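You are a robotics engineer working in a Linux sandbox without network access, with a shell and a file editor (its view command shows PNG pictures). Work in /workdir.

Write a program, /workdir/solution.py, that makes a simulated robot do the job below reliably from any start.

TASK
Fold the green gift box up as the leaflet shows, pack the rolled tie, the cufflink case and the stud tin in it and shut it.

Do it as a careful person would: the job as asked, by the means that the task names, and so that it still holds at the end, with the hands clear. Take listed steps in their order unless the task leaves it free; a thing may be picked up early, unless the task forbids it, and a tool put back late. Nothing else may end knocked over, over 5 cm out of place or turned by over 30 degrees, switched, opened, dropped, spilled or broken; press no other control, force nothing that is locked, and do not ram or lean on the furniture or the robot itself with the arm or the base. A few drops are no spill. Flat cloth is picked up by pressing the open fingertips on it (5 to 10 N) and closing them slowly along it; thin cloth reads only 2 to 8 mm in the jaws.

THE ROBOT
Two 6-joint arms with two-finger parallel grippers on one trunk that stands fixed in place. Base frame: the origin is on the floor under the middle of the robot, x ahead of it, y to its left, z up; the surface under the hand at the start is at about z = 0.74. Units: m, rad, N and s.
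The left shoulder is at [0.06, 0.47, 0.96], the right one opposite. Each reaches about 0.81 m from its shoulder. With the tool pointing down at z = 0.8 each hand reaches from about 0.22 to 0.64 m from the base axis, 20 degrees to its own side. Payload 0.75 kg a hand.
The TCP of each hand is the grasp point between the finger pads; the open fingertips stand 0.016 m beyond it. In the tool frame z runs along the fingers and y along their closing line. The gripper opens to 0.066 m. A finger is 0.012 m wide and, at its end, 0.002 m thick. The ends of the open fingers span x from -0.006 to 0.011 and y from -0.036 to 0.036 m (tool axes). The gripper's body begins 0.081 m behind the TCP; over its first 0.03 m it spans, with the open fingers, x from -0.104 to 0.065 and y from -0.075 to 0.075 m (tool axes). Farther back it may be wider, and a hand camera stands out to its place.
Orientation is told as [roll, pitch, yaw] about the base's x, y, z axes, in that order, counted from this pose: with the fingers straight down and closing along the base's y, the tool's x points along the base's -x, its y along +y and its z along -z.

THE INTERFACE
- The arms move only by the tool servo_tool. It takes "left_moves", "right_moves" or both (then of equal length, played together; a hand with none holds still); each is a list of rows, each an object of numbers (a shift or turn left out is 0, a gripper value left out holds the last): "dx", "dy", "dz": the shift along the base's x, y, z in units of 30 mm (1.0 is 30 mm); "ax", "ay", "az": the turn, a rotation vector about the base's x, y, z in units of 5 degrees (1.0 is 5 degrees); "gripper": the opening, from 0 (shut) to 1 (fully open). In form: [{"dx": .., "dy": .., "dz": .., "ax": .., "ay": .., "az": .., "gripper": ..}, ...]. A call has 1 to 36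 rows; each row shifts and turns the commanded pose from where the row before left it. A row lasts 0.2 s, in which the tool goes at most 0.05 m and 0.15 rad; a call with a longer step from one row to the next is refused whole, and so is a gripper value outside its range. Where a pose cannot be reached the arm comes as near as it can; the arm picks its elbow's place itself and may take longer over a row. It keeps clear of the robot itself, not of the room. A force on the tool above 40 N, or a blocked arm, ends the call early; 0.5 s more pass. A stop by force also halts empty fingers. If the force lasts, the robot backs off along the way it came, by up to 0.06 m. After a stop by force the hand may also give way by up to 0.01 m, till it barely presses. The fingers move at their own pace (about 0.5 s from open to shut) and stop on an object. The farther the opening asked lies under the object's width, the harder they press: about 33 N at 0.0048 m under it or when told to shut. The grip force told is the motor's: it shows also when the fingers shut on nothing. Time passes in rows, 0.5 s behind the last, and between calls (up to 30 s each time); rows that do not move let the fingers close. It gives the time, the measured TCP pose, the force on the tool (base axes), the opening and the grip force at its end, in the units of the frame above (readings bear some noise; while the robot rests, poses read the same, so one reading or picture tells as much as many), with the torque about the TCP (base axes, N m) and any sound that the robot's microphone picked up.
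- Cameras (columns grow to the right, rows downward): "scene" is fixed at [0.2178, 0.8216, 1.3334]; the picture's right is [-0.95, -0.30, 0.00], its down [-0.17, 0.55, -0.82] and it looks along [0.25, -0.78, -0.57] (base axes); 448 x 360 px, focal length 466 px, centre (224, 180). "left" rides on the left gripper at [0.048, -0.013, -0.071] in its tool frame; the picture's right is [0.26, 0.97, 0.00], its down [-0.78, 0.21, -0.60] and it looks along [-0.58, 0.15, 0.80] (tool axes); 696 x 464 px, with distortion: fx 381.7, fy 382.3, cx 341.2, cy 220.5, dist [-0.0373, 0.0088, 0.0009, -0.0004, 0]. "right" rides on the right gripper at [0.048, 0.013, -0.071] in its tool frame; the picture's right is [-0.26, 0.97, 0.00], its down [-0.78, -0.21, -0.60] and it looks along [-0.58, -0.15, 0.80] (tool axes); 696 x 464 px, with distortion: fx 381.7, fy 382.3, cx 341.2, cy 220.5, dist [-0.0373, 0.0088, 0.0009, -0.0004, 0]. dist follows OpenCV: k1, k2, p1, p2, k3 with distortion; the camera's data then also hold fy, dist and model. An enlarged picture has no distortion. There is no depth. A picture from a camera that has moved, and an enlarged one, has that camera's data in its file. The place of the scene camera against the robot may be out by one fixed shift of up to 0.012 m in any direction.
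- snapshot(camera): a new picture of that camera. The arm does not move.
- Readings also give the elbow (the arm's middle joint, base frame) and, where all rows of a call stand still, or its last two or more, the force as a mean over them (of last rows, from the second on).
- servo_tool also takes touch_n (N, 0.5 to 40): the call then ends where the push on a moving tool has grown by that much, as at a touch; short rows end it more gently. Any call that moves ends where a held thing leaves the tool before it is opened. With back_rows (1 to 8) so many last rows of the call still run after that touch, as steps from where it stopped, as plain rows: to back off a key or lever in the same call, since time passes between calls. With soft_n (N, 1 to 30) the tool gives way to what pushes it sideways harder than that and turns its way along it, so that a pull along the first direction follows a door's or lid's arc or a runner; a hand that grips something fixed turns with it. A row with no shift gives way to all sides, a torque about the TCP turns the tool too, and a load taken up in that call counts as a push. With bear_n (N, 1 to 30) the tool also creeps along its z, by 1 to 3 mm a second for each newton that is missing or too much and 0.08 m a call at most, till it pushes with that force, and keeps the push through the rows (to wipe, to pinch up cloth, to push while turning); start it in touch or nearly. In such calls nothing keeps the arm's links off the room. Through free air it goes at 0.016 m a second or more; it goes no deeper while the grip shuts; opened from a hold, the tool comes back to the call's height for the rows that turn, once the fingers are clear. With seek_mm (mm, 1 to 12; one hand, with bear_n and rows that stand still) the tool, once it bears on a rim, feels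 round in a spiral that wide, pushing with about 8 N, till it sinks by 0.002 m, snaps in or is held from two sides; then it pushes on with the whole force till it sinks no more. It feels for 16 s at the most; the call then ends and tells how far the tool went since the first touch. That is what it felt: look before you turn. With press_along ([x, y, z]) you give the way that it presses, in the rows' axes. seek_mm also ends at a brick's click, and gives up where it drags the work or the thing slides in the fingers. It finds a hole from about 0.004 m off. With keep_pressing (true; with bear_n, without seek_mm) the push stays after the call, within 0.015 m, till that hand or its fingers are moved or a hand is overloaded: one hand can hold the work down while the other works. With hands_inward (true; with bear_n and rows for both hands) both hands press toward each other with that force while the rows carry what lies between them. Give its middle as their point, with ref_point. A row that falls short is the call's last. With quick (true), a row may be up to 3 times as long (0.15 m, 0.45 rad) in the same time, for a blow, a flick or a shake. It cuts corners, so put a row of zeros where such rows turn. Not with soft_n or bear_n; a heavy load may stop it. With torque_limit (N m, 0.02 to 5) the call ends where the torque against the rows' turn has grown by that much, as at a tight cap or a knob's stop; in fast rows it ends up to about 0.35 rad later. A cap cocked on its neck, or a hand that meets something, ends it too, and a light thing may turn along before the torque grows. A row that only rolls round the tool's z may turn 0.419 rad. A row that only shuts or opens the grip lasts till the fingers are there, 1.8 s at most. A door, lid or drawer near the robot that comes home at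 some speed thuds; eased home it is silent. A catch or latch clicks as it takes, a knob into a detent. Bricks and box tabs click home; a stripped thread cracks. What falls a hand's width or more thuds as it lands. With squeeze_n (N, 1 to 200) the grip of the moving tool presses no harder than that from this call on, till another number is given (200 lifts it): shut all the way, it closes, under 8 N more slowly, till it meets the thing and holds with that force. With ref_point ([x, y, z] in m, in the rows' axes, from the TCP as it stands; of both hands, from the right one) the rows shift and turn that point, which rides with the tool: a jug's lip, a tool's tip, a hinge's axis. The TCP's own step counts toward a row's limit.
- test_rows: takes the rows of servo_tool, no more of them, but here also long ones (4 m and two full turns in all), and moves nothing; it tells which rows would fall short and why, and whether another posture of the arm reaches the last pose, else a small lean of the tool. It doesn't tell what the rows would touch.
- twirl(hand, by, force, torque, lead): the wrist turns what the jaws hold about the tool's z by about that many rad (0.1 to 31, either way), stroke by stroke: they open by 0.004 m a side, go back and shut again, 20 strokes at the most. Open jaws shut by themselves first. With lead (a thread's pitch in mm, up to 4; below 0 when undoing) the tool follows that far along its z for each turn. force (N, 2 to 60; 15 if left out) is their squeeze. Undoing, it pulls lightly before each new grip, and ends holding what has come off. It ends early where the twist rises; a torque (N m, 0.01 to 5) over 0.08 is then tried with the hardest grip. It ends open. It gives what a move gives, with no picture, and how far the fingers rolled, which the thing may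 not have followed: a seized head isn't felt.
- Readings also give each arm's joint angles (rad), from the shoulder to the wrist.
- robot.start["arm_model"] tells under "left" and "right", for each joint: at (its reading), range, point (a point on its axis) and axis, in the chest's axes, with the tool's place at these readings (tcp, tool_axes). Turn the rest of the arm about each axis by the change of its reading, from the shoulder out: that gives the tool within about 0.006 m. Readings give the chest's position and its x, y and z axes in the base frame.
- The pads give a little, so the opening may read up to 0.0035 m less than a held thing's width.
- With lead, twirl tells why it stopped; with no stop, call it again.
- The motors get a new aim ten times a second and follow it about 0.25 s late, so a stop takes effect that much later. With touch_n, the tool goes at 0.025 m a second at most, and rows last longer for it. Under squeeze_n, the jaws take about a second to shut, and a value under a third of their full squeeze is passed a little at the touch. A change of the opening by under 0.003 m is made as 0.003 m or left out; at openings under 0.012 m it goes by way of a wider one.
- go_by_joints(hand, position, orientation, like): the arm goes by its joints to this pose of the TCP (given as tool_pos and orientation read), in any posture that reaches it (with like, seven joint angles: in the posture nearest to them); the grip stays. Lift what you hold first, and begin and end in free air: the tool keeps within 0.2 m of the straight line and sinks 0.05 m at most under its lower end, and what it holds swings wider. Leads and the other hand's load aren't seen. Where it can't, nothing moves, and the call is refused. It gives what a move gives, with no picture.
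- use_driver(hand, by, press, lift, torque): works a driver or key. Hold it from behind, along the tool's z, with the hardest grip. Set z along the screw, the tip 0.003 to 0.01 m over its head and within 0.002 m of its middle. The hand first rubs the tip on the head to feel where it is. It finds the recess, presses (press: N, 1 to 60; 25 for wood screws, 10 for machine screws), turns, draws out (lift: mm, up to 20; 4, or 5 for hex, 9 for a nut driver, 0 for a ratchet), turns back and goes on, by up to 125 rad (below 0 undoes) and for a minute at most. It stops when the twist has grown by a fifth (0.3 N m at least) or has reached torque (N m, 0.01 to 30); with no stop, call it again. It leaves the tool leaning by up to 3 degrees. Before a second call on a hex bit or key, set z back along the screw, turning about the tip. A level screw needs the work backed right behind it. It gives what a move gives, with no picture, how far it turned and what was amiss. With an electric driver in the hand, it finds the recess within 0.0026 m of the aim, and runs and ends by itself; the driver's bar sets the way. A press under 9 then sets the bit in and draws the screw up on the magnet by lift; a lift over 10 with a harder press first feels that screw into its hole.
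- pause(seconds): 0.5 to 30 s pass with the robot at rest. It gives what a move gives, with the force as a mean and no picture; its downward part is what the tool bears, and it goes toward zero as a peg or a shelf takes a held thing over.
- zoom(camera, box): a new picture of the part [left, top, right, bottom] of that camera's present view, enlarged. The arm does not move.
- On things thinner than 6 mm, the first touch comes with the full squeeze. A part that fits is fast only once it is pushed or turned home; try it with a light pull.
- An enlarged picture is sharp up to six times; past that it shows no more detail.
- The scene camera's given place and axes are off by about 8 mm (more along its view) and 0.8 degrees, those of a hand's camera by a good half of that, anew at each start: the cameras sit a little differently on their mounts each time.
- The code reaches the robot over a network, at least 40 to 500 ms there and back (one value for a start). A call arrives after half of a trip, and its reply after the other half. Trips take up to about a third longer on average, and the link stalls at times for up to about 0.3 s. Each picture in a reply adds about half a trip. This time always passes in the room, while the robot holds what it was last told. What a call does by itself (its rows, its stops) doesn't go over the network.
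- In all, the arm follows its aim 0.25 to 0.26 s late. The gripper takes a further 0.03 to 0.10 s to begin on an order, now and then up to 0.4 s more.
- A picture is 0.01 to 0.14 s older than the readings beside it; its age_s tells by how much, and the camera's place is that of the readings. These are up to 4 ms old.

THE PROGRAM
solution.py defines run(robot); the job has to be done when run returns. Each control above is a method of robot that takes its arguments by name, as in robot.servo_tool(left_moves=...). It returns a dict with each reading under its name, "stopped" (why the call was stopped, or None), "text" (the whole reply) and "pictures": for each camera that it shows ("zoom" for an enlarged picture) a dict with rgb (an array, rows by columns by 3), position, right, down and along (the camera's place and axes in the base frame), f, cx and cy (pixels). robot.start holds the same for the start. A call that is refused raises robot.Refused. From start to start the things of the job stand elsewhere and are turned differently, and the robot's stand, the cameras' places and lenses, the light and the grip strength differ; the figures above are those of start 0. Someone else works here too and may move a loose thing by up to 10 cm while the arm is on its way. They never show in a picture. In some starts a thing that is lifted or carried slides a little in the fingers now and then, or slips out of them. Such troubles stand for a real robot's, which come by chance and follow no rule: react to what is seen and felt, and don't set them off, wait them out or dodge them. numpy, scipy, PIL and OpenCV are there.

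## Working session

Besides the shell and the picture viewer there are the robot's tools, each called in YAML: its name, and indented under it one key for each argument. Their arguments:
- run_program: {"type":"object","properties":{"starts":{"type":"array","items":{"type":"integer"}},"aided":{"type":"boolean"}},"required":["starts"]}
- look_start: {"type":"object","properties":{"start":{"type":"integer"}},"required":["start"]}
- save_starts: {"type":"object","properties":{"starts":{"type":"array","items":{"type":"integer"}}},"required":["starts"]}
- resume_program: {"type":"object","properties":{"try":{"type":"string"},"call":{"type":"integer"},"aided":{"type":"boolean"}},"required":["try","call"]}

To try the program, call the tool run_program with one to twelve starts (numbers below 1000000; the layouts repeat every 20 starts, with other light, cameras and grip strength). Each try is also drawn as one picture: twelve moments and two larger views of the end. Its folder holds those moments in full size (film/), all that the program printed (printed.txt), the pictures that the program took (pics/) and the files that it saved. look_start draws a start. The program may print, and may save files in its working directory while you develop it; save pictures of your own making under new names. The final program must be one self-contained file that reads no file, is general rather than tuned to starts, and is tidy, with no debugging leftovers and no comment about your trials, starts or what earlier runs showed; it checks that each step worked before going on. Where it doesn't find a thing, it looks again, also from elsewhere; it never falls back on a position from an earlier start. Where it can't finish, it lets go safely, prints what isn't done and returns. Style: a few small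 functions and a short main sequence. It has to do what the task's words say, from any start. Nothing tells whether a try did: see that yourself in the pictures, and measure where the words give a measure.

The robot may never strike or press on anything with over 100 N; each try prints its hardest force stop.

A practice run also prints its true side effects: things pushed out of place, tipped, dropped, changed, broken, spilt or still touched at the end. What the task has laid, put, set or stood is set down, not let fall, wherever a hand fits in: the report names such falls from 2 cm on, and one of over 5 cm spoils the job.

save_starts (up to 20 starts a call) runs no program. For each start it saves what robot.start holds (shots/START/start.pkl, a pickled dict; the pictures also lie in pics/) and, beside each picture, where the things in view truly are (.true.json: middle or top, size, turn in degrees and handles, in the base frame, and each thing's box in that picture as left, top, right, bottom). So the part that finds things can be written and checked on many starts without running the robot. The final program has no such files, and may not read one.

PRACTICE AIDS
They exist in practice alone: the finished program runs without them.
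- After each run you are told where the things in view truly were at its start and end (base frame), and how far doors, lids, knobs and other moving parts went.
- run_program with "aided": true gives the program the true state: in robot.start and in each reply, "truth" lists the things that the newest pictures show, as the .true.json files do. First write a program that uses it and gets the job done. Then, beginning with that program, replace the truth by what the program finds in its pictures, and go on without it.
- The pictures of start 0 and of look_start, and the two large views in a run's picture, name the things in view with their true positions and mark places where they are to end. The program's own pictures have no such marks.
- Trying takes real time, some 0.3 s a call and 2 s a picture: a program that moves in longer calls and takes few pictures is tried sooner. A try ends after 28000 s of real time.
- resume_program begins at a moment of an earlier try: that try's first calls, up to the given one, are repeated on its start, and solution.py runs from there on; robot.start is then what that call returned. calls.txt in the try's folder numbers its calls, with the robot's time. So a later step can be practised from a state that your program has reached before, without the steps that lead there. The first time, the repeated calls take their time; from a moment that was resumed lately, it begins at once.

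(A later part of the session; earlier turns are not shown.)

```bash
cd /workdir && cat dev/src/a_*.py dev/src/b_*.py dev/src/c_*.py
```

```text
"""Folds the gift box as its leaflet shows, packs the three things and shuts the lid.

Lengths are in mm, angles in degrees unless they are joint angles. The box's own frame has its origin under the
middle of the floor panel, u along the front wall and v toward the lid; '+' and '-' name the sides by their u.
"""
from collections import namedtuple

import cv2
import numpy as np
from scipy.spatial.transform import Rotation

X, Y, UP = np.eye(3)
TABLE = 740.0
THICK = 3.0
OPEN = 66.0
TIP = 16.0


class Trouble(Exception):
    pass


def unit(vector):
    return np.asarray(vector, float) / np.linalg.norm(vector)


def turn(vector):
    x, y, z = vector
    angle = (x * x + y * y + z * z) ** 0.5 + 1e-12
    K = np.array([[0, -z, y], [z, 0, -x], [-y, x, 0]]) / angle
    return np.eye(3) + np.sin(angle) * K + (1 - np.cos(angle)) * K @ K


def turn_of(R):
    return Rotation.from_matrix(R).as_rotvec()


def about(axis, angle):
    return turn(axis * np.radians(angle))


def sin(angle):
    return np.sin(np.radians(angle))


def cos(angle):
    return np.cos(np.radians(angle))


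def bearing(a, b):
    """The turn about the upright that takes the direction a to b."""
    return np.degrees(np.arctan2(a[0] * b[1] - a[1] * b[0], a[0] * b[0] + a[1] * b[1]))
# ---------------------------------------------------------------- the arms

LIVE = [0, 1, 3, 4, 5, 6]
TRAIL = np.radians([0.2, 1.0, 0.5, 0.3, 0.28, 0.28])
STIFFNESS = np.array([158.0, 200.0, 320.0, 63.0, 110.0, 30.0])
DOWN = np.diag([-1.0, 1.0, -1.0])


def hand(closing, way=Y, lean=0):
    """The tool's axes with the fingers pointing down and closing along a level line, then leant toward way."""
    return about(np.cross(UP, way), lean) @ np.c_[np.cross(UP, closing), closing, -UP]


def tips(R, point, opening, finger=0):
    """The waypoint that puts one fingertip (finger -1 or 1), or the middle between the two, at a point."""
    return R, point - R @ [0, finger * opening / 2, TIP], opening


class Arm:
    def __init__(self, side, start):
        model, chest = start['arm_model'][side], np.array(start['chest position'])
        self.side, self.sign = side, 1 if side == 'left' else -1
        self.home, self.range = np.array(model['at'])[LIVE], np.array(model['range'])[LIVE]
        self.points = (np.array(model['point'])[LIVE] + chest) * 1000
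        self.axes = np.array(model['axis'])[LIVE] / np.linalg.norm(np.array(model['axis'])[LIVE], axis=1)[:, None]
        self.tool = Rotation.from_matrix(np.array(model['tool_axes']).T).as_matrix(), (np.array(model['tcp']) + chest) * 1000
        self.offset = np.zeros(6)
        self.read(start)
        self.grip = OPEN
        self.let_be()

    def let_be(self):
        self.goal, self.aim, self.sense, self.load = self.q, self.q, np.zeros(6), np.zeros(6)

    def chain(self, q):
        R, t, points, axes = np.eye(3), np.zeros(3), [], []
        for point, axis, angle in zip(self.points, self.axes, q - self.home):
            points.append(R @ point + t)
            axes.append(R @ axis)
            Q = turn(axis * angle)
            R, t = R @ Q, t + R @ (point - Q @ point)
        return R @ self.tool[0], R @ self.tool[1] + t, np.array(points), np.array(axes)

    def inverse(self, R, p, q):
        for _ in range(40):
            Rq, pq, points, axes = self.chain(q)
            miss = np.r_[(p - pq) / 200, turn_of(R @ Rq.T)]
            if np.abs(miss).max() < 1e-4:
                break
            J = np.c_[np.cross(axes, pq - points) / 200, axes].T
            step = np.linalg.solve(J.T @ J + 1e-4 * np.eye(6), J.T @ miss)
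            q = np.clip(q + step / max(1, np.abs(step).max() / 0.4), *self.range.T)
        return q, np.abs(miss).max() < 1e-3

    def read(self, reply):
        R = Rotation.from_euler('xyz', reply[self.side + '_orientation']).as_matrix() @ DOWN
        self.q = self.inverse(R, 1000 * np.array(reply[self.side + '_tool_pos']), np.array(reply[self.side + '_joint angles'])[LIVE])[0]
        self.width = 1000 * reply[self.side + '_gripper_width']

    def pose(self, q=None):
        return self.chain((self.q if q is None else q) + self.offset)[:2]

    def solve(self, R, p, seed):
        q, reached = self.inverse(R, p, seed + self.offset)
        return q - self.offset if reached else None

    def posture(self, R, p):
        """Joint angles for a pose, whichever way round the wrist has to roll; None where it is out of reach."""
        for roll in (0, 2.5, -2.5):
            q = self.solve(R, p, np.r_[self.home[:5], roll])
            if q is not None:
                return q

    def inward(self, p):
        return unit((self.points[1] - p) * [1, 1, 0])

    def reaches(self, R, p):
        return self.posture(R, p - self.inward(p) * 15) is not None

    def near(self, R, p):
        """The point, drawn toward the shoulder as far as the arm needs."""
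        for back in range(0, 250, 10):
            if self.posture(R, p + self.inward(p) * back) is not None:
                return p + self.inward(p) * (back + 10 * (back > 0))
        raise Trouble('a pose is out of reach')


class Rig:
    def __init__(self, robot):
        self.robot = robot
        self.left, self.right = self.arms = [Arm(side, robot.start) for side in ('left', 'right')]
        self.clicks = 0

    def play(self, arm, joints, grips, loads=None, **options):
        """Runs through joint waypoints, leading each joint by what its load and its friction take."""
        rows, before, last = [], arm.q, arm.chain(arm.aim)[:2]
        turned = arm.goal + arm.load
        for arm.goal, arm.grip, arm.load in zip(joints, grips, np.zeros_like(joints) if loads is None else loads):
            q = arm.goal + arm.load
            moved = np.abs(q - turned) > 0.002
            arm.sense, turned = np.where(moved, np.sign(q - turned), arm.sense), np.where(moved, q, turned)
            arm.aim = q + TRAIL * arm.sense
            R, p = arm.chain(arm.aim)[:2]
            step = np.r_[(p - last[1]) / 30, np.degrees(turn_of(R @ last[0].T)) / 5]
            parts = int(max(np.linalg.norm(step[:3]) / 1.6, np.linalg.norm(step[3:]) / 1.65)) + 1
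            rows += [dict(zip(('dx', 'dy', 'dz', 'ax', 'ay', 'az', 'gripper'), map(float, (*step / parts, np.clip(arm.grip / OPEN, 0, 1)))))] * parts
            last = R, p
        for i in range(0, len(rows), 36):
            reply = self.robot.servo_tool(**{arm.side + '_moves': rows[i:i + 36]}, **options)
            self.clicks += reply['text'].count('click')
            for each in self.arms:
                each.read(reply)
                if reply['stopped']:
                    each.let_be()
            if reply['stopped']:
                raise Trouble(reply['stopped'])
        if np.abs(arm.aim - arm.q).max() > 0.3:
            arm.aim = arm.inverse(*last, arm.q)[0]
            arm.goal = arm.aim - TRAIL * arm.sense - arm.load
        elif not arm.load.any():
            arm.aim = np.where((arm.q - before) * arm.sense > 0.006, arm.q + TRAIL * arm.sense, arm.aim)
            arm.goal = arm.aim - TRAIL * arm.sense

    def follow(self, arm, path, pace=8, push=np.zeros(3), finger=0, **options):
        """Moves the tool along straight lines through (R, p, opening) waypoints, pace mm a row,
        bearing with the force push (N) on the fingertips."""
        joints, grips, loads = [arm.goal], [arm.grip], [arm.load]
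        for R, p, grip in path:
            (R0, p0), grip0, load0 = arm.pose(joints[-1]), grips[-1], loads[-1]
            end = arm.solve(R, p, joints[-1])
            if end is None:
                raise Trouble('a pose is out of reach')
            _, _, points, axes = arm.chain(end + arm.offset)
            load = np.cross(axes, p + R @ [0, finger * OPEN / 2, TIP] - points) @ push / 1000 / STIFFNESS
            spin = turn_of(R @ R0.T)
            n = int(max(max(np.linalg.norm(p - p0), 100 * np.linalg.norm(spin), abs(grip - grip0) / 2) / pace, np.abs(load - load0).max() / 0.01)) + 1
            for k in np.arange(1, n + 1) / n:
                joints.append(arm.inverse(turn(spin * k) @ R0, p0 + (p - p0) * k, joints[-1] + arm.offset)[0] - arm.offset)
                grips.append(grip0 + (grip - grip0) * k)
                loads.append(load0 + (load - load0) * k)
        self.play(arm, joints[1:], grips[1:], loads[1:], **options)

    def clasp(self, arm, grip, rows=4, **options):
        self.play(arm, [arm.goal] * rows, [grip] * rows, [arm.load] * rows, **options)

    def ease(self, arm):
        """Leaves a push to the joints' friction, so that the motors bear only the push itself."""
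        arm.sense = np.zeros(6)
        self.clasp(arm, arm.grip, rows=1)

    def swing(self, arm, R, p, grip):
        """Moves by the joints through free air, to a pose or as near to it as the arm reaches."""
        q = arm.posture(R, arm.near(R, p))
        n = int(np.abs(q - arm.goal).max() / 0.07) + 1
        self.play(arm, np.linspace(arm.goal, q, n + 1)[1:], [grip] * n)
# ---------------------------------------------------------------- the card

def mirrored(half):
    return half + [(-u, v) for u, v in half[::-1]]


def blank_panels():
    """name: (parent, a point of the crease, the way from the crease to the free edge, convex outline)"""
    panels = {
        'floor': (None, (0, -81.5), (0, 1), mirrored([(91.5, -81.5), (91.5, 81.5)])),
        'front': ('floor', (0, -81.5), (0, -1), mirrored([(91.5, -129.7), (91.5, -81.5)])),
        'top': ('front', (0, -129.7), (0, -1), mirrored([(88.5, -136.5), (88.5, -129.7)])),
        'inner': ('top', (0, -136.5), (0, -1), mirrored([(85.6, -183.2), (88.5, -136.5)])),
        'back': ('floor', (0, 81.5), (0, 1), mirrored([(91.5, 81.5), (91.5, 129.5)])),
        'lid': ('back', (0, 129.5), (0, 1), mirrored([(87.5, 129.5), (87.5, 282.8)])),
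        'flap': ('lid', (0, 282.8), (0, 1), mirrored([(82, 282.8), (70.3, 322.2)]))}
    for s, n in ((-1, '-'), (1, '+')):
        for name, parent, point, way, outline in (
                ('side', 'floor', (91.5, 0), (1, 0), [(91.5, -80), (139.5, -80), (139.5, 78.3), (91.5, 78.3)]),
                ('front ear', 'side' + n, (0, -78.3), (0, -1),
                 [(94.7, -78.3), (94.7, -138.8), (127.4, -138.8), (137.5, -119), (137.5, -78.3)]),
                ('back ear', 'side' + n, (0, 78.3), (0, 1),
                 [(94.7, 78.3), (94.7, 133), (127.5, 133), (137.5, 113), (137.5, 78.3)]),
                ('wing', 'lid', (86.9, 0), (1, 0),
                 [(86.9, 135), (98.6, 139.1), (110, 150), (119.3, 164.4), (126.8, 179.5), (126.8, 260.6), (86.9, 276)]),
                ('tab', 'inner', (0, -183.2), (0, -1), [(32, -183.2), (34, -186.1), (65, -186.1), (67, -183.2)])):
            panels[name + n] = (parent, (s * point[0], point[1]), (s * way[0], way[1]), [(s * u, v) for u, v in outline])
    return panels


PANELS = blank_panels()
NAMES = list(PANELS)


def panel_frames(angles):
    """The turns and shifts that take each panel from its flat place to where the crease angles put it."""
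    frames = {None: (np.eye(3), np.zeros(3))}
    for (name, (parent, point, way, _)), angle in zip(PANELS.items(), angles):
        R, hinge = about(np.array([way[1], -way[0], 0]), angle), np.array([*point, THICK / 2])
        frames[name] = frames[parent][0] @ R, frames[parent][0] @ (hinge - R @ hinge) + frames[parent][1]
    return [np.array([frames[name][k] for name in NAMES]) for k in (0, 1)]


def placed(frames, panel, points):
    return np.einsum('nij,nj->ni', frames[0][panel], points) + frames[1][panel]


def slab(name):
    """A panel as the planes that bound it, and which of them are printed green rather than cut."""
    corners = np.array(PANELS[name][3], float)
    ends = np.roll(corners, -1, 0)
    normals = (ends - corners) @ np.array([[0, -1], [1, 0]])
    normals *= (np.sign(((corners - corners.mean(0)) * normals).sum(1)) / np.linalg.norm(normals, axis=1))[:, None]
    creased = [(np.abs((corners - point) @ way) < 2) & (np.abs((ends - point) @ way) < 2)
               for other, (parent, point, way, _) in PANELS.items() if name in (other, parent) and 'tab' not in other]
    return (np.vstack([np.c_[normals, 0 * normals[:, 0]], UP, -UP]), np.r_[(normals * corners).sum(1), THICK, 0],
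            np.r_[np.any(creased + [np.zeros(len(corners), bool)], 0), True, True])


def rim_samples(spacing=5.0):
    """Points along both rims and the middle of every panel's edges: (panel, point, way along the edge)."""
    rows = []
    for i, name in enumerate(NAMES):
        corners = np.array(PANELS[name][3], float)
        for a, b in zip(corners, np.roll(corners, -1, 0)):
            n = int(np.linalg.norm(b - a) / spacing)
            rows += [[i, *(a + (b - a) * (k + 0.5) / n), z, *unit(b - a), 0] for k in range(n) for z in (0, THICK / 2, THICK)]
    rows = np.array(rows)
    return rows[:, 0].astype(int), rows[:, 1:4], rows[:, 4:]


def face_samples(spacing=20):
    """Points spread over the panels: (panel, point)."""
    grid = np.array([(u, v, THICK / 2) for u in range(-130, 131, spacing) for v in range(-175, 320, spacing)])
    panel, spot = np.nonzero([(grid @ normals.T < offsets).all(1) for normals, offsets, _ in SLABS])
    return panel, grid[spot]


SLABS = [slab(name) for name in NAMES]
RIM_PANEL, RIM_POINT, RIM_ALONG = rim_samples()
FACE_PANEL, FACE_POINT = face_samples()


def cast(frames, origin, rays):
    """How far each ray goes till it meets the card, and whether the card is green there."""
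    depth, green = np.full(len(rays), np.inf), np.zeros(len(rays), bool)
    for R, t, (normals, offsets, printed) in zip(*frames, SLABS):
        rate = normals @ R.T @ rays.T + 1e-12
        at = (offsets + 0.1 - normals @ R.T @ (origin - t))[:, None] / rate
        entering = np.where(rate < 0, at, -np.inf)
        near = entering.max(0)
        hit = np.flatnonzero((near < np.where(rate > 0, at, np.inf).min(0)) & (near > 0) & (near < depth))
        depth[hit], green[hit] = near[hit], printed[entering[:, hit].argmax(0)]
    return depth, green
```

```bash
cd /workdir && cat dev/src/d_*.py dev/src/e_*.py
```

```text
# ---------------------------------------------------------------- seeing the box

class Photo:
    """An undistorted, white-balanced picture, with the joint angles that it was taken at."""

    def __init__(self, picture, arm=None):
        self.arm, self.q = arm, arm and arm.q
        self.K = np.array([[picture['f'], 0, picture['cx'] - 0.5],
                           [0, picture.get('fy', picture['f']), picture['cy'] - 0.5], [0, 0, 1]])
        rgb = cv2.undistort(np.asarray(picture['rgb']), self.K, np.array(picture.get('dist', np.zeros(5)), float))
        rgb = cv2.GaussianBlur(rgb.astype(np.float32), (0, 0), 0.8)
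        low = rgb.min(2)
        pale = (low > 0.7 * np.percentile(low, 98)) & (low > 0.6 * rgb.max(2))
        self.rgb = rgb / np.median(rgb[pale] if pale.sum() > 500 else rgb.reshape(-1, 3), 0)
        self.red, self.green = self.rgb[..., 0], self.rgb[..., 1] - self.rgb[..., 0]
        self.card = np.where(self.green > 0.2 * self.red + 0.025, 1, np.where(self.red > 0.4, -1, 0)).astype(np.float32)
        axes = np.array([picture['right'], picture['down'], picture['along']]).T
        self.given = Rotation.from_matrix(axes).as_matrix(), 1000 * np.array(picture['position'])

    def pixels(self, camera, points):
        seen = (points - camera[1]) @ camera[0]
        return (seen / np.maximum(seen[..., 2:], 1.0) @ self.K.T)[..., :2]

    def rays(self, camera, pixels):
        return np.c_[pixels, np.ones(len(pixels))] @ np.linalg.inv(self.K).T @ camera[0].T

    @staticmethod
    def sample(image, pixels):
        return cv2.remap(image, np.clip(pixels, -9, 9999).astype(np.float32), None, cv2.INTER_LINEAR)


def expected_edges(photo, camera, frames, ids):
    """Those of the rim samples where green should end (a step), or where a cut edge should show as a tan line
    on green (a ridge): their ids, pixels, normals away from the green, and whether they are ridges."""
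    points = placed(frames, RIM_PANEL[ids], RIM_POINT[ids])
    px, depth = photo.pixels(camera, points), (points - camera[1]) @ camera[0][:, 2]
    keep = (depth > 30) & (px > 5).all(1) & (px < np.array(photo.red.shape[::-1]) - 6).all(1)
    keep[keep] = cast(frames, camera[1], photo.rays(camera, px[keep]))[0] > depth[keep] - 1
    ids, px, depth = ids[keep], px[keep], depth[keep]
    along = photo.pixels(camera, placed(frames, RIM_PANEL[ids], RIM_POINT[ids] + RIM_ALONG[ids])) - px
    normal = along[:, ::-1] * [1, -1] / (np.linalg.norm(along, axis=1)[:, None] + 1e-9)
    across = np.multiply.outer([-4.5, -0.4, 0.4, 4.5], normal * (photo.K[0, 0] / depth)[:, None])
    a, b, c, d = cast(frames, camera[1], photo.rays(camera, (px + across).reshape(-1, 2)))[1].reshape(4, -1)
    middle = RIM_POINT[ids, 2] == THICK / 2
    side = np.where(middle, a & d & ~b & ~c, (a & b & ~c & ~d).astype(int) - (d & c & ~b & ~a))
    keep = side != 0
    return ids[keep], px[keep], (normal * side[:, None])[keep], middle[keep]


def edge_strength(photo, px, normal, ridge, reach):
    """How clearly each expected edge shows, pixel by pixel from -reach to reach along its normal, and whether
    something dark hides the place."""
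    line = px[:, None] + normal[:, None] * np.arange(-reach - 4.0, reach + 5)[:, None]
    green, red = photo.sample(photo.green, line), photo.sample(photo.red, line)
    k = np.arange(4, 2 * reach + 5)
    step = (green[:, k - 1] + green[:, k - 2] - green[:, k + 1] - green[:, k + 2]) / 2
    step *= (green[:, k - 3] > 0.2 * red[:, k - 3] + 0.025) & (green[:, k + 3] < 0.06) & (red[:, k + 3] > 0.3)
    tint = green / (red + 0.15)
    line = 0.6 * ((tint[:, k - 3] + tint[:, k + 3]) / 2 - tint[:, k]) * (np.minimum(tint[:, k - 4], tint[:, k + 4]) > 0.15)
    hidden = ((red < 0.3) & (tint < 0.15))[:, [reach, reach + 8]].any(1)
    return np.where(ridge[:, None], line, step), hidden


def find_edges(photo, camera, frames, reach):
    """The expected edges that show within reach: (ids, where they show, normals), and the share that shows."""
    ids, px, normal, ridge = expected_edges(photo, camera, frames, np.arange(len(RIM_PANEL)))
    if not len(ids):
        return ids, px, normal, 0
    strength, hidden = edge_strength(photo, px, normal, ridge, reach + 1)
    before, here, after = strength[:, :-2], strength[:, 1:-1], strength[:, 2:]
    peak = (here >= before) & (here > after) & (here > CLEAR_EDGE)
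    shift = np.arange(-reach, reach + 1) + 0.5 * (before - after) / np.minimum(before - 2 * here + after, -1e-9)
    shift = shift[np.arange(len(ids)), np.where(peak, np.abs(shift), np.inf).argmin(1)]
    found = peak.any(1)
    return ids[found], (px + normal * shift[:, None])[found], normal[found], found.sum() / (np.sum(found | ~hidden) + 10)


CLEAR_EDGE = 0.06
POSE, ANGLES = slice(24, 27), slice(27, None)
ARM_DOUBT = [0.03] * 6 + [0.007] * 3 + [4.0, 4.0, 8.0]
WOBBLE = np.array([0.001] * 3 + [0.3] * 3)


class Sight:
    """What the pictures tell: for each arm the errors of its joints and of its camera's mount, then the
    place of the box (x, y, yaw) and the angles of its creases."""

    def __init__(self, arms):
        self.arms = arms
        self.state = np.zeros(27 + len(NAMES))
        self.doubt = np.diag(np.square(ARM_DOUBT * 2))
        self.fixed = {'floor', 'tab-', 'tab+'}

    def __getitem__(self, name):
        return self.state[ANGLES][NAMES.index(name)]

    def __setitem__(self, name, angle):
        self.state[ANGLES][NAMES.index(name)] = angle

    @property
    def axes(self):
        return about(UP, self.state[POSE][2])

    def at(self, u, v, z):
        return np.array([*self.state[POSE][:2], TABLE]) + self.axes @ [u, v, z]

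    def rim(self):
        """Points along all the card's edges, in the box's frame."""
        return placed(panel_frames(self.state[ANGLES]), RIM_PANEL, RIM_POINT)

    def camera(self, photo, state=None, wobble=np.zeros(6)):
        """Where a picture's camera truly was."""
        if photo.arm is None:
            return photo.given
        errors = (self.state if state is None else state)[12 * self.arms.index(photo.arm):][:12]
        (R0, p0), (R1, p1) = photo.arm.chain(photo.q)[:2], photo.arm.chain(photo.q + errors[:6])[:2]
        R, p = R1 @ R0.T @ photo.given[0], p1 + R1 @ R0.T @ (photo.given[1] - p0)
        return R @ turn(errors[6:9] + wobble[:3]), p + R @ (errors[9:] + wobble[3:])

    def view(self, photo, state, wobble=np.zeros(6)):
        """The camera and the panels in the box's frame."""
        (R, p), (x, y, yaw) = self.camera(photo, state, wobble), state[POSE]
        back = about(UP, -yaw)
        return (back @ R, back @ (p - [x, y, TABLE])), panel_frames(state[ANGLES])

    def locate(self, photos, spans):
        """Tries places of the box round the present one, for the one that lies best on the green."""
        points = placed(panel_frames(self.state[ANGLES]), FACE_PANEL, FACE_POINT)
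        grid = [here + np.arange(-span, span + 1, step) for here, span, step in zip(self.state[POSE], spans, (10, 10, 4))]
        places = np.array([(x, y, TABLE) for x in grid[0] for y in grid[1]])
        scores = np.zeros((len(grid[2]), len(places)))
        for photo in photos:
            camera, card = self.camera(photo), cv2.GaussianBlur(photo.card, (0, 0), 3)
            for score, yaw in zip(scores, grid[2]):
                score += photo.sample(card, photo.pixels(camera, places[:, None] + points @ about(UP, yaw).T)).sum(1)
        i, j = np.unravel_index(scores.argmax(), scores.shape)
        self.state[POSE] = *places[j, :2], grid[2][i]

    def search(self, photos, name):
        """Tries angles of a crease, for the one at which its panel's edges show best."""
        angles = np.arange(-51 if 'ear' in name else 0, 125, 3)
        ids, scores = np.flatnonzero(RIM_PANEL == NAMES.index('inner' if name == 'top' else name)), np.zeros(len(angles))
        for i, angle in enumerate(angles):
            self[name] = angle
            for photo in photos:
                _, px, normal, ridge = expected_edges(photo, *self.view(photo, self.state), ids)
                if len(px):
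                    strength, hidden = edge_strength(photo, px, normal, ridge, 2)
                    scores[i] += np.sum(np.clip(strength.max(1) / CLEAR_EDGE - 1, -0.5, 1) * ~hidden)
        self[name] = angles[scores.argmax()]

    def misses(self, photo, state, wobble, edges):
        ids, px, normal, _ = edges
        camera, frames = self.view(photo, state, wobble)
        return ((photo.pixels(camera, placed(frames, RIM_PANEL[ids], RIM_POINT[ids])) - px) * normal).sum(1)

    def fit(self, photos, reaches, calibrate=False):
        """Moves the state till the card's edges lie on those in the pictures; gives the share of them that show."""
        n, bent = len(self.state), [abs(self[name]) > 1.5 for name in NAMES]
        loose = [0 if calibrate or name in self.fixed else 8 if b else 1 for name, b in zip(NAMES, bent)]
        scale = np.r_[np.array(ARM_DOUBT * 2) * calibrate, 100, 100, 30, loose, np.tile(WOBBLE, len(photos))]
        start, moved = np.r_[self.state, np.zeros(6 * len(photos))], np.zeros(len(scale))
        prior = np.eye(len(scale))
        prior[:24, :24] = np.linalg.inv(self.doubt / np.outer(ARM_DOUBT * 2, ARM_DOUBT * 2))
        for reach in reaches:
            prior[n:, n:] = np.eye(len(scale) - n) / max(1, reach / 3) ** 2
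            H, slope, shares = prior.copy(), prior @ moved, []
            for i, photo in enumerate(photos):
                now, own = start + moved * scale, slice(n + 6 * i, n + 6 * i + 6)
                edges = find_edges(photo, *self.view(photo, now[:n], now[own]), reach)
                shares.append(edges[3])
                miss, J = self.misses(photo, now[:n], now[own], edges), np.zeros((len(edges[0]), len(scale)))
                for k in np.r_[12 * self.arms.index(photo.arm) + np.arange(12), 24:n, own]:
                    if scale[k]:
                        nudged = now + 1e-3 * scale * (np.arange(len(scale)) == k)
                        J[:, k] = (self.misses(photo, nudged[:n], nudged[own], edges) - miss) / 1e-3
                weight = 0.25 / (max(reach / 4, 0.6) ** 2 + miss ** 2)
                H, slope = H + J.T @ (J * weight[:, None]), slope + J.T @ (weight * miss)
            moved -= np.linalg.solve(H, slope)
        self.state = (start + moved * scale)[:n]
        if calibrate:
            self.doubt = np.linalg.inv(H)[:24, :24] * np.outer(scale[:24], scale[:24])
            for i, arm in enumerate(self.arms):
                arm.offset = self.state[12 * i:][:6]
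        return shares
# ---------------------------------------------------------------- seeing the things

def ring(radius):
    return [(radius * cos(a), radius * sin(a)) for a in range(0, 360, 20)]


Thing = namedtuple('Thing', 'name outline width height colour berth closing')
TIE = Thing('rolled tie', ring(25), 50, 34, lambda r, g, b: (r > 1.12 * g + 0.04) & (b > 0.85 * g), (-42, 15), Y)
CASE = Thing('cufflink case', mirrored([(29, -22), (31, -20), (31, 20), (29, 22)]), 44, 26,
             lambda r, g, b: (b > 1.08 * np.maximum(r, g) + 0.005) & (r < 0.5), (42, 18), Y)
TIN = Thing('stud tin', ring(23), 46, 22, lambda r, g, b: (b < 0.78 * g) & (r > g) & (r > 0.3), (-2, -34), X)
THINGS = TIE, CASE, TIN


def overlap(a, b):
    common = cv2.intersectConvexConvex(a, b)[0]
    return common / (cv2.contourArea(a) + cv2.contourArea(b) - common)


def find_thing(thing, photo, camera):
    """The patch of the thing's colour that has its shape best: (how well, the middle of its foot, its yaw)."""
    mask = thing.colour(*np.moveaxis(photo.rgb, 2, 0)).astype(np.uint8)
    mask = cv2.morphologyEx(cv2.morphologyEx(mask, cv2.MORPH_OPEN, np.ones((3, 3))), cv2.MORPH_CLOSE, np.ones((9, 9)))
    body = np.array([(x, y, z) for x, y in thing.outline for z in (0, thing.height)])
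    best = 0, None, None
    for patch in cv2.findContours(mask, cv2.RETR_EXTERNAL, cv2.CHAIN_APPROX_SIMPLE)[0]:
        seen = cv2.convexHull(patch).astype(np.float32)
        if cv2.contourArea(seen) < 300:
            continue
        for yaw in range(0, 180 if thing is CASE else 1, 3):
            foot = ground_under(photo, camera, seen, thing.height / 2)
            if not (190 < foot[0] < 760 and abs(foot[1]) < 560):
                break
            silhouette = lambda: cv2.convexHull(photo.pixels(camera, foot + body @ about(UP, yaw).T).astype(np.float32))
            foot = 2 * foot - ground_under(photo, camera, silhouette(), thing.height / 2)
            best = max(best, (overlap(seen, silhouette()), foot, yaw), key=lambda found: found[0])
    return best


def ground_under(photo, camera, polygon, height):
    """The spot of the table under the point, at that height, which shows in the middle of a polygon."""
    m = cv2.moments(polygon)
    ray = photo.rays(camera, [[m['m10'] / m['m00'], m['m01'] / m['m00']]])[0]
    return camera[1] + ray * (TABLE + height - camera[1][2]) / min(ray[2], -1e-3) - UP * height
```

```bash
cd /workdir && cat dev/src/f_*.py dev/src/g_*.py
```

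```text
# ---------------------------------------------------------------- moving about and looking

CAMERA = np.array([48, -13, -71])
SIGHTLINE = unit([-0.385, 0.1, 0.95])
CALIBRATION_VIEWS = [(240, 300, 1080, -10), (300, 60, 1080, 40), (440, 70, 1040, -110),
                     (420, 230, 1100, -140), (370, 300, 1000, -90), (270, 170, 1130, -60)]


class Job(Rig):
    def __init__(self, robot):
        super().__init__(robot)
        self.box = Sight(self.arms)
        self.places = {}

    def other(self, arm):
        return self.left if arm is self.right else self.right

    def in_base(self, waypoint):
        return self.box.axes @ waypoint[0], self.box.at(*waypoint[1]), waypoint[2]

    def work(self, arm, *path, push=np.zeros(3), **options):
        """As follow, with the waypoints and the push in the box's frame."""
        self.follow(arm, [self.in_base(waypoint) for waypoint in path], push=self.box.axes @ push, **options)

    def headroom(self):
        return TABLE + max(130, 60 + self.box.rim()[:, 2].max())

    def rise(self, arm):
        """Takes any push off, then lifts the hand clear of the box."""
        R, p = arm.pose()
        if arm.load.any():
            self.follow(arm, [(R, p, arm.grip)], pace=3)
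        if p[2] < self.headroom() - 15:
            heights = min(p[2] + 45, self.headroom()), self.headroom()
            self.follow(arm, [(R, arm.near(R, np.r_[p[:2], z]), arm.grip) for z in heights], pace=14)

    def reach(self, arm, R, p, grip):
        """Comes to a pose from above."""
        self.rise(arm)
        self.swing(arm, R, np.r_[p[:2], max(self.headroom(), p[2])], grip)
        self.follow(arm, [(R, p, grip)], pace=15)

    def approach(self, arm, waypoint):
        self.reach(arm, *self.in_base(waypoint))

    def stand_aside(self, arm):
        self.rise(arm)
        self.swing(arm, DOWN, np.array([300, 400 * arm.sign, 1020]), arm.grip)

    def aim(self, arm, place, spin, target=None):
        """Takes the hand's camera to a place, with the hand upright or turned so as to have a target in free view."""
        mirror = np.array([1, arm.sign, 1])
        R = about(UP, spin) @ DOWN
        if target is not None:
            now, wanted = R @ (SIGHTLINE * mirror), unit(target - place)
            R = turn(unit(np.cross(now, wanted)) * np.arccos(now @ wanted)) @ R
        self.rise(arm)
        self.swing(arm, R, place - R @ (CAMERA * mirror), OPEN)

    def photo(self, arm):
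        return Photo(self.robot.snapshot(camera=arm.side)['pictures'][arm.side], arm)

    def watch(self):
        """Takes both hands away, one to either end of the box, and a picture from each."""
        x, y, _ = self.box.at(0, 0, 0)
        for arm in sorted(self.arms, key=lambda arm: arm.load.any()):
            self.rise(arm)
        for arm, side in ((self.left, np.clip(y, 0, 140) + 260), (self.right, np.clip(y, -80, 55) - 165)):
            self.aim(arm, np.array([np.clip(x, 320, 400) - 88, side, 1130]), -70 * arm.sign)
        return [self.photo(arm) for arm in self.arms]

    def look(self, expected={}):
        """Measures where the box is and how its creases stand; expected gives likely angles of those just worked."""
        photos, box = self.watch(), self.box
        for name, angle in expected.items():
            box[name] = angle
        before, guesses = box.state, []
        for spans in ((0, 0, 0), (120, 120, 24)):
            box.state = before.copy()
            box.locate(photos, spans)
            box.fit(photos, (16, 10, 6))
            for name in expected:
                box.search(photos, name)
            guesses.append((np.mean(box.fit(photos, (8, 5, 3, 3))), box.state))
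            if guesses[-1][0] > 0.75:
                break
        share, box.state = max(guesses, key=lambda guess: guess[0])
        return share

    def calibrate(self):
        """Measures the errors of the arms and of their cameras on the flat blank, seen from many sides."""
        box, pictures = self.box, self.robot.start['pictures']
        photos = [Photo(pictures[arm.side], arm) for arm in self.arms]
        box.state[POSE] = 400, 100, 0
        box.locate(photos + [Photo(pictures['scene'])], (200, 260, 60))
        for _ in range(3):
            for arm in self.arms:
                self.stand_aside(self.other(arm))
                shift = (box.at(0, 50, 0)[1] - 50) / 2
                for x, y, z, spin in CALIBRATION_VIEWS:
                    self.aim(arm, np.array([x, y * arm.sign + shift, z]), spin * arm.sign, box.at(0, 50 + 50 * arm.sign, 0))
                    photos.append(self.photo(arm))
            before = box.state, box.doubt
            if min(box.fit(photos, (50, 40, 25, 15, 8, 4, 3, 3), calibrate=True)[-12:]) > 0.5:
                return photos
            (box.state, box.doubt), photos = before, []
            box.locate(self.watch(), (200, 260, 60))
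        raise Trouble('the flat box was not found')

    def back_off(self):
        """After a move that went wrong: lets go of the card and lifts the hands."""
        for arm in self.arms:
            if arm.grip < arm.width - 2:
                self.clasp(arm, min(OPEN, arm.width + 16))
        for arm in self.arms:
            self.rise(arm)

    def persist(self, what, done, attempt, tries=5):
        """Repeats an attempt, which ends with a look, till the pictures show it done."""
        for _ in range(tries):
            if done():
                return
            try:
                attempt()
            except (Trouble, self.robot.Refused) as trouble:
                print(f'{what}: {trouble}')
                self.back_off()
                self.look({name: self.box[name] for name in NAMES if name not in self.box.fixed})
        if not done():
            raise Trouble(f'could not {what}')
# ---------------------------------------------------------------- handling the things

SURVEY = [(330, -250), (540, -240), (330, -30), (540, -20), (400, 200)]
PARKING = [np.array([x, -290, TABLE]) for x in range(290, 551, 10)]


def note_things(job, photos, least=0.68):
    """Notes where the things show in the pictures; gives those that do."""
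    seen = []
    for thing in THINGS:
        fit, foot, yaw = max((find_thing(thing, photo, job.box.camera(photo)) for photo in photos), key=lambda found: found[0])
        if fit > least:
            job.places[thing.name] = foot, yaw
            seen.append(thing)
    return seen


def stretch(job, point):
    return np.hypot(*(point - job.right.points[1])[:2])


def peer(job, x, y):
    """A picture of a spot of the table from close above."""
    arm, target = job.right, np.array([x, y, TABLE])
    way = -arm.inward(target)
    back = max(90, stretch(job, target) - 500)
    job.aim(arm, target - way * back + UP * 280, bearing(X, way), target)
    return job.photo(arm)


def spot(job, thing):
    """Where a thing is, seen from close above: first where it last was, then all over the table."""
    job.stand_aside(job.left)
    last = [job.places[thing.name][0][:2]] if thing.name in job.places else []
    for target in last + SURVEY:
        for _ in range(3):
            if thing not in note_things(job, [peer(job, *target)]):
                break
            aimed, target = target, job.places[thing.name][0][:2]
            if np.linalg.norm(target - aimed) < 35:
                return job.places[thing.name]
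    raise Trouble(f'the {thing.name} was not found')


def room(job, thing, point):
    """How far a point is from the other things and from the box's walls."""
    rim = job.box.rim()
    walls = rim[rim[:, 2] > 30] - job.box.axes.T @ (point - job.box.at(0, 0, 0))
    return min([np.hypot(*(point - job.places[other.name][0])[:2]) - np.hypot(*other.outline[0])
                for other in THINGS if other is not thing and other.name in job.places] + [np.hypot(*walls.T[:2]).min(initial=999)])


def grasps(job, thing, leaning):
    """The hand's axes for taking a thing, the most upright and least crowded first."""
    arm, (foot, yaw) = job.right, job.places[thing.name]
    inward, found = arm.inward(foot), []
    turns = [(yaw + 90 + askew + flip, askew) for askew in (0, -12, 12, -24, 24) for flip in (0, 180)]
    for heading, askew in turns if thing is CASE else [(heading, 0) for heading in range(0, 360, 15)]:
        closing = about(UP, heading) @ X
        behind = np.cross(UP, closing)
        crowded = max(0, 22 - min(room(job, thing, foot + closing * 40 * side) for side in (-1, 1)))
        for lean, tilt in [(lean, tilt) for lean in (0, 15, 25, 35) for tilt in (0, 10)] if leaning else [(0, 0)]:
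            R = about(behind, -tilt * np.sign(closing @ inward)) @ hand(closing, behind, lean)
            found.append((abs(askew) / 20 + lean / 25 + tilt / 4 + crowded / 3 - behind @ inward / 4, R, behind @ inward))
    for _, R, facing in sorted(found, key=lambda grasp: grasp[0]):
        if facing > -0.3 and arm.reaches(*tips(R, foot + UP * 8, 0)[:2]):
            yield R


def move_thing(job, thing, goal, closing, leaning, height):
    """Picks a thing up, carries it low, at height for the last part, and sets it down, the jaws closing along a line."""
    arm, foot = job.right, job.places[thing.name][0]
    R = next(grasps(job, thing, leaning), None)
    if R is None:
        raise Trouble(f'the {thing.name} is out of reach')
    there, here = arm.inward(goal), arm.inward(foot)
    spin = bearing(R[:, 0], here) + bearing(here, there) + (bearing(there, closing) + 180) % 180 - 90
    hold = lambda point, z, share=0, grip=0: tips(about(UP, spin * share) @ R, point + UP * (z + 7), grip)
    nearer = foot + here * 15 * leaning
    job.reach(arm, R, hold(foot, 0)[1] - R[:, 2] * 50, OPEN)
    job.follow(arm, [hold(foot, 0, grip=OPEN)], pace=6)
    job.clasp(arm, 0, squeeze_n=12)
    if abs(arm.width - thing.width) > 9:
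        raise Trouble(f'the jaws missed the {thing.name}')
    before = goal + unit(foot - goal) * min(190, np.linalg.norm(foot - goal) / 2) if height > 45 else (nearer + goal) / 2
    try:
        job.follow(arm, [hold(foot, 12), hold(nearer, 42), hold(before, 42, 0.5), hold(before, height, 0.7), hold(goal, height, 1)], pace=12)
    except Trouble:
        if arm.width > 15:
            job.follow(arm, [hold(nearer, height), hold(foot, 0)])
        raise
    job.follow(arm, [hold(goal, 0, 1)], pace=6, push=-UP * 2)
    job.clasp(arm, min(OPEN, thing.width + 12))
    job.places[thing.name] = goal, 0
    job.rise(arm)


def is_parked(job, thing):
    return job.places[thing.name][0][1] < -260 and stretch(job, job.places[thing.name][0]) < 560


def park(job, thing):
    """Sets a thing down out of the folding's way, where the upright hand can fetch it."""
    spot(job, thing)
    goal = max(PARKING, key=lambda place: min(room(job, thing, place), 62) + place[0] / 100)
    move_thing(job, thing, goal, Y, True, 42)
    spot(job, thing)


def clear_the_table(job):
    for thing in THINGS:
        if thing.name not in job.places:
            spot(job, thing)
    for thing in sorted(THINGS, key=lambda thing: -stretch(job, job.places[thing.name][0])):
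        job.persist(f'set the {thing.name} aside', lambda: is_parked(job, thing), lambda: park(job, thing))
```

```bash
cd /workdir && cat dev/src/h_*.py dev/src/i_*.py
```

```text
# ---------------------------------------------------------------- placing the box and bending its creases

def pin(job, arm, u, v, z=4.5, lean=25, closing=X, force=17):
    """Holds the box down with the shut fingertips, the hand leaning to its own side."""
    R = hand(closing * arm.sign, Y * arm.sign, lean)
    job.approach(arm, tips(R, (u, v, z + 8), 0))
    job.work(arm, tips(R, (u, v, z), 0), pace=3, push=-UP * force, squeeze_n=10)
    job.ease(arm)


def offset(job, place, u, v):
    """How far a point of the box has to go, in the box's frame, for the box to lie at place."""
    return job.box.axes.T @ ([*place[:2], TABLE] + about(UP, place[2]) @ (u, v, 0) - job.box.at(u, v, 0))


def drags(job, place):
    """Ways to draw the blank nearer to a place, the most useful first; drawn by an end, it swivels like a trailer."""
    box, ends, options = job.box, np.array([230, -130]), []
    across, along, _ = np.array([offset(job, place, 0, v) for v in ends]).T
    for v in [230, 20 if max(box['back ear-'], box['back ear+']) > 20 else 55] + [-130] * int(box['front'] < 5):
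        swivel = 0.7 * (v - 65) / ((v - 65) ** 2 + 167 ** 2)
        gain = 1 + swivel * (ends - v)
        shift = np.array([gain @ across / (gain @ gain), along.mean(), 0])
        options.append((np.linalg.norm(across - gain * shift[0]), v, 1.06 * shift, turn(-UP * swivel * shift[0])))
    for _, v, shift, trailing in sorted(options, key=lambda option: option[0]):
        spot = np.array([np.clip(290 - box.at(0, v, 0)[0], 0, 75), v, 4.5])
        for lean in 15, 28:
            for arm in sorted(job.arms, key=lambda arm: -arm.sign * box.at(*spot + shift / 2)[1]):
                R = hand(X * arm.sign, Y * arm.sign, lean)
                path = tips(R, spot, OPEN), tips(trailing @ R, spot + shift, OPEN)
                if all(arm.reaches(*job.in_base(waypoint)[:2]) for waypoint in path):
                    yield arm, path, unit(shift)


def drag(job, place):
    """Presses the open fingertips on the blank and draws it along."""
    for arm, (start, end), way in drags(job, place):
        job.approach(arm, (start[0], start[1] + UP * 8, OPEN))
        job.work(arm, start, pace=3, push=-UP * 18)
        job.work(arm, start, end, push=way * 12 - UP * 18)
        return job.look()
    raise Trouble('the box is out of reach')


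def slide(job, place):
    """Takes the box by its finished front wall and slides it to place."""
    arm, B = job.right, about(UP, place[2])
    job.approach(arm, tips(hand(Y), (0, -77.5, 34), 30))
    job.clasp(arm, 0, squeeze_n=10)
    job.follow(arm, [tips(B @ hand(Y), [*place[:2], TABLE] + B @ (0, -77.5, 34), 0)], pace=10)
    job.clasp(arm, 30, squeeze_n=30)
    job.look()


def bring(job, place, slack=1):
    """Brings the box to the place (x, y, yaw) where the hands have room for the next step."""
    def there():
        u, v, _ = offset(job, place, 0, 0)
        return abs(u) < 6 * slack and abs(v) < 12 * slack and abs(place[2] - job.box.state[POSE][2]) < 3 * slack
    job.persist('bring the box into place', there, lambda: (slide if 'front' in job.box.fixed else drag)(job, place), tries=9)


Crease = namedtuple('Crease', 'name worker place width nick_at sweep_at pin_at pin_lean swept_to rests_at least')
SIDES = [Crease('side+', 'left', (330, 55, 0), 48, 55, 58, (-10, -60), 32, 165, 82, 74),
         Crease('side-', 'right', (388, 50, 6), 48, -55, -58, (20, 58), 32, 165, 82, 74)]
LID_PARTS = [Crease('wing+', 'left', (345, -80, 0), 39.9, 225, 243, (-10, 155), 36, 172, 95, 89),
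             Crease('wing-', 'left', (380, -80, 0), 39.9, 225, 243, (20, 155), 36, 172, 95, 89),
             Crease('flap', 'left', (380, -80, 0), 39.4, 0, 0, (0, 142), 38, 105, 56, 48)]


def crease_frame(job, crease, along):
    """The working arm, a point of the crease, the way out from it, the closing line, and which finger is outermost."""
    arm, (_, point, way, _) = getattr(job, crease.worker), PANELS[crease.name]
    out, closing = np.array([*way, 0]), -X * arm.sign if way[0] else Y
    return arm, np.array([*point, 0]) + np.abs([way[1], way[0], 0]) * along, out, closing, out @ closing


def nick(job, crease):
    """Starts a flat panel: one fingertip presses the card behind the crease, the other pinches the edge and rolls up."""
    arm, hinge, out, closing, outer = crease_frame(job, crease, crease.nick_at)
    bear = -UP * 15 - out * 8.25

    def pose(roll, span, beyond, grip, lift=0):
        inner_tip = hinge + out * (crease.width + beyond - span) + UP * (max(3, -span * sin(roll)) + lift)
        return *tips(hand(closing, out, -roll), inner_tip, span, -outer)[:2], grip

    job.approach(arm, pose(-5, OPEN, 6, OPEN, lift=8))
    job.work(arm, pose(-5, OPEN, 6, OPEN), pace=3, push=-UP * 8, finger=outer)
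    job.work(arm, pose(-5, OPEN, -4, OPEN), pace=2, push=-UP * 8 - out * 8, finger=outer)
    arm.grip = 0
    job.work(arm, pose(0, 64, -8, 0), pace=1.2, push=bear, finger=-outer, squeeze_n=5)
    span = arm.width
    job.work(arm, pose(0, span, -9, 0), pace=30, push=bear, finger=-outer, squeeze_n=14)
    job.work(arm, pose(21, span, -13, 0), pace=3, push=bear, finger=-outer)
    job.work(arm, pose(4, span, -13, 0), pace=6, push=-UP * 8, finger=-outer, squeeze_n=5)
    job.work(arm, pose(4, span, -13, OPEN), pace=40)
    job.work(arm, pose(4, span, -13, OPEN, lift=30), pace=10)
    job.look({crease.name: 4})


def sweep(job, crease):
    """While the other hand holds the box, one finger's pad takes the panel's edge up and over, past its spring-back."""
    arm, hinge, out, closing, outer = crease_frame(job, crease, crease.sweep_at)
    width, rest, force = crease.width, max(job.box[crease.name], 0), 9 if crease.width > 45 else 11
    pad = lambda beyond, z: tips(hand(closing, out, 3), hinge + out * beyond + UP * z, OPEN, outer)
    edge, low = width * cos(rest), max(0, width * sin(rest) - 12)
    job.approach(arm, pad(edge + 10, low + 8))
    pin(job, job.other(arm), *crease.pin_at, lean=crease.pin_lean)
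    job.work(arm, pad(edge + 8, low), pace=3)
    job.work(arm, pad(edge, low), pace=3, push=-out * force, finger=outer)
    for a in [a for a in (20, 30, 40, 50, 60, 75, 90, 105, 120, 135, 150) if rest + 5 < a < crease.swept_to - 5] + [crease.swept_to]:
        if a <= 90:
            spot = width * cos(a) + 1.5 * sin(a), width * sin(a) - np.interp(a, [45, 90], [width * sin(rest) - low, 9])
            push = UP * np.interp(a, [30, 60], [3, 0]) - out * force * np.interp(a, [45, 75], [1, 0.6])
        else:
            spot = (width - 9) * cos(a) + 1.5 * sin(a), (width - 9) * sin(a) + 1.5 - 1.5 * cos(a)
            push = (UP * cos(a) - out * sin(a)) * force * np.interp(a, [130, 150], [0.6, 1.4])
        job.work(arm, pad(*spot), pace=4, push=push, finger=outer)
    job.work(arm, pad(width * cos(min(a, 135)) + 3, width * 0.8), pad(-0.3 * width, width + 8), pad(10, width + 15), pace=7)
    job.look({crease.name: crease.rests_at, **{name: -30 for name in NAMES if PANELS[name][0] == crease.name}})


def bend(job, crease):
    def attempt():
        bring(job, crease.place)
        if job.box[crease.name] < 8:
            nick(job, crease)
            bring(job, crease.place, slack=3)
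        sweep(job, crease)
    job.persist(f'bend the {crease.name} panel', lambda: job.box[crease.name] > crease.least, attempt, tries=6)
# ---------------------------------------------------------------- the ears and the front wall

MIDWAY = 345, 5, 0


def turn_ear(job, name):
    """Straddles an ear loosely and turns the wrist round its crease, while the other hand holds the box."""
    side, end = 1 if '+' in name else -1, 1 if 'back' in name else -1
    bring(job, MIDWAY if side > 0 else (384, 35, 3), slack=2)
    arm, start = job.left if end > 0 else job.right, max(job.box[name], 0)

    def astride(angle, opening=5, outward=0, z=31):
        along = np.array([-side * sin(angle), end * cos(angle), 0])
        return tips(hand(np.cross(along, UP) * side), along * 36 + (side * (91.5 + outward), end * 78.3, z), opening)

    job.approach(arm, astride(start, 62, 14) if start < 20 else astride(start, 44, 7))
    pin(job, job.other(arm), 0, -160 if end > 0 else 180)
    job.work(arm, astride(start), pace=6)
    job.work(arm, *[astride(angle) for angle in np.linspace(start, 158, 12)[1:]], pace=12)
    job.work(arm, astride(110), astride(80, 24), astride(80, 24, z=65), pace=12)
    job.look({PANELS[name][0]: job.box[PANELS[name][0]], name: 78})


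def fold_ears(job):
    for name in 'back ear-', 'front ear-', 'back ear+', 'front ear+':
        job.persist(f'turn the {name} in', lambda: job.box[name] > 62, lambda: turn_ear(job, name))


def frontward(angle):
    """The direction of a panel of the front that has been turned up by an angle."""
    return UP * sin(angle) - Y * cos(angle)


FRONT_CREASE = np.array([0, -81.5, 1.5])


def lift_front(job):
    """Sweeps the whole front strip up by its edge, which breaks in the front wall's crease."""
    bring(job, MIDWAY, slack=2)
    arm = job.right
    pad = lambda v, z, lean=3: tips(hand(Y, -Y, lean), (0, v, z), OPEN, -1)
    edge = lambda a, below=0, lean=3: pad(-81.5 - 101.7 * cos(a) - 1.5 * sin(a), 101.7 * sin(a) - below, lean)
    job.approach(arm, pad(-190, 8))
    job.work(arm, pad(-190, 0), pace=2, push=-UP * 8, finger=-1)
    job.ease(arm)
    pin(job, job.left, 0, 60, lean=35)
    for top in (19, 45):
        job.work(arm, pad(-190, 0), pace=6, push=-UP * 8, finger=-1)
        job.work(arm, edge(0), pace=2, push=Y * 12 - UP * 9, finger=-1)
        job.work(arm, *[edge(a) for a in np.linspace(0, top, 5)[1:]], pace=4, push=Y * 12 + UP * 2, finger=-1)
        if top < 45:
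            job.work(arm, pad(-192, 22))
    job.work(arm, edge(60, 3, 7), edge(75, 7, 11), edge(95, 10, 15), pace=5, push=Y * 3, finger=-1)
    job.work(arm, edge(60, 8, 25), pad(-175, 75, 32), pace=9)
    job.look({'front': 41, 'top': 5})


def break_top(job):
    """Straddles the inner wall and turns it against the front wall, which breaks in the wall top's crease."""
    arm, front, slope = job.right, job.box['front'] + 5, job.box['front'] + job.box['top'] + 8

    def astride(front, slope, opening=5, back=0):
        return tips(hand(Y, -Y, 90 - slope), FRONT_CREASE + 48.2 * frontward(front) + (4 + back) * frontward(slope), opening)

    job.approach(arm, astride(front, slope, 60, 60))
    pin(job, job.left, 0, 60, lean=35)
    job.work(arm, astride(front, slope, 50), astride(front, slope), pace=7)
    for angles in (22, 85), (12, 104):
        job.work(arm, astride(*angles), pace=6, push=-UP * 6)
    job.work(arm, astride(22, 70), astride(24, 66, 30), astride(24, 66, 40, 60))
    job.look({'front': 22, 'top': 37, 'inner': 1})


def on_inner_wall(front, top, inner, front_torque=0, top_torque=0):
    """The waypoint at which the leading finger bears on the inner wall, and its push for these torques (N m)."""
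    first = FRONT_CREASE + 48.2 * frontward(front)
    second = first + 6.8 * frontward(front + top)
    point = second + 33 * frontward(front + top + inner) + 1.5 * frontward(front + top + inner - 90)
    levers = [np.cross(point - hinge, X)[1:] / 1000 for hinge in (FRONT_CREASE, first if top < 95 else second)]
    opening = np.clip(point[1] + 90, 12, 60) if top + inner > 100 else 56
    return tips(hand(Y), point, opening, 1), np.r_[0, np.linalg.solve(levers, [front_torque, top_torque])]


RAISING = [(50, 42, 2, 0.1, 0.05), (70, 46, 3, 0.17, 0.08), (86, 50, 4, 0.2, 0.1)]
CATCHING = [(87, 62, 6, 0.2, 0.18), (88, 78, 8, 0.2, 0.27)]
TUCKING = [(89, 90, 12, 0.2, 0.3), (90, 97, 22, 0.2, 0.42), (90, 97, 35, 0.2, 0.38), (90, 95, 50, 0.2, 0.33), (90, 95, 68, 0.2, 0.28)]


def lock_front(job):
    """Rolls the wall top and the inner wall over the ears, squeezes them home and presses the tabs into their slots."""
    arm, box, clicks = job.right, job.box, job.clicks
    if box['front'] < 80:
        (R, p, opening), _ = on_inner_wall(box['front'], box['top'], box['inner'])
        job.approach(arm, (R, p - Y * 16, opening))
        pin(job, job.left, 0, 60, lean=35)
        for station in RAISING + CATCHING + RAISING[-1:] + CATCHING + TUCKING:
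            waypoint, push = on_inner_wall(*station)
            job.work(arm, waypoint, pace=4, push=push)
        job.clasp(arm, 0, squeeze_n=8)
        job.work(arm, tips(hand(Y), (0, -77, 13), 0), pace=4)
    else:
        job.approach(arm, tips(hand(Y), (0, -77, 13), 40))
    for force in 14, 18, 30, 12, 8, 5, 3:
        job.work(arm, tips(hand(Y), (0, -78, 12), 0), squeeze_n=force)
        job.clasp(arm, 0)
    job.work(arm, tips(hand(Y), (0, -78, 8), 0), pace=2, push=-UP * 12)
    job.clasp(arm, 30, squeeze_n=30)
    for u in 0, -48, 48:
        if job.clicks < clicks + 2:
            job.approach(arm, tips(hand(Y), (u, -77.5, 58), 0))
            job.work(arm, tips(hand(Y), (u, -77.5, 50), 0), pace=2, push=-UP * 14, squeeze_n=10)
    box['top'], box['inner'], box['front ear-'], box['front ear+'] = 84, 95, 90, 90
    job.look({'side-': 88, 'side+': 88, 'front': 89})
    if box['front'] < 80:
        job.look({'front': 45, 'top': 55, 'inner': 20, 'front ear-': 80, 'front ear+': 80})
    elif job.clicks > clicks:
        box['front'], box['top'], box['inner'], box['front ear-'], box['front ear+'] = 89.5, 84, 95, 90, 90
        box.fixed |= {'front', 'top', 'inner', 'front ear-', 'front ear+'}


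def fold_front(job):
    box = job.box
    job.persist('raise the front wall', lambda: box['front'] + box['top'] > 30, lambda: lift_front(job))
    job.persist('bend the wall top', lambda: box['top'] > 25, lambda: break_top(job))
    job.persist('lock the inner wall', lambda: 'front' in box.fixed, lambda: lock_front(job), tries=3)
```

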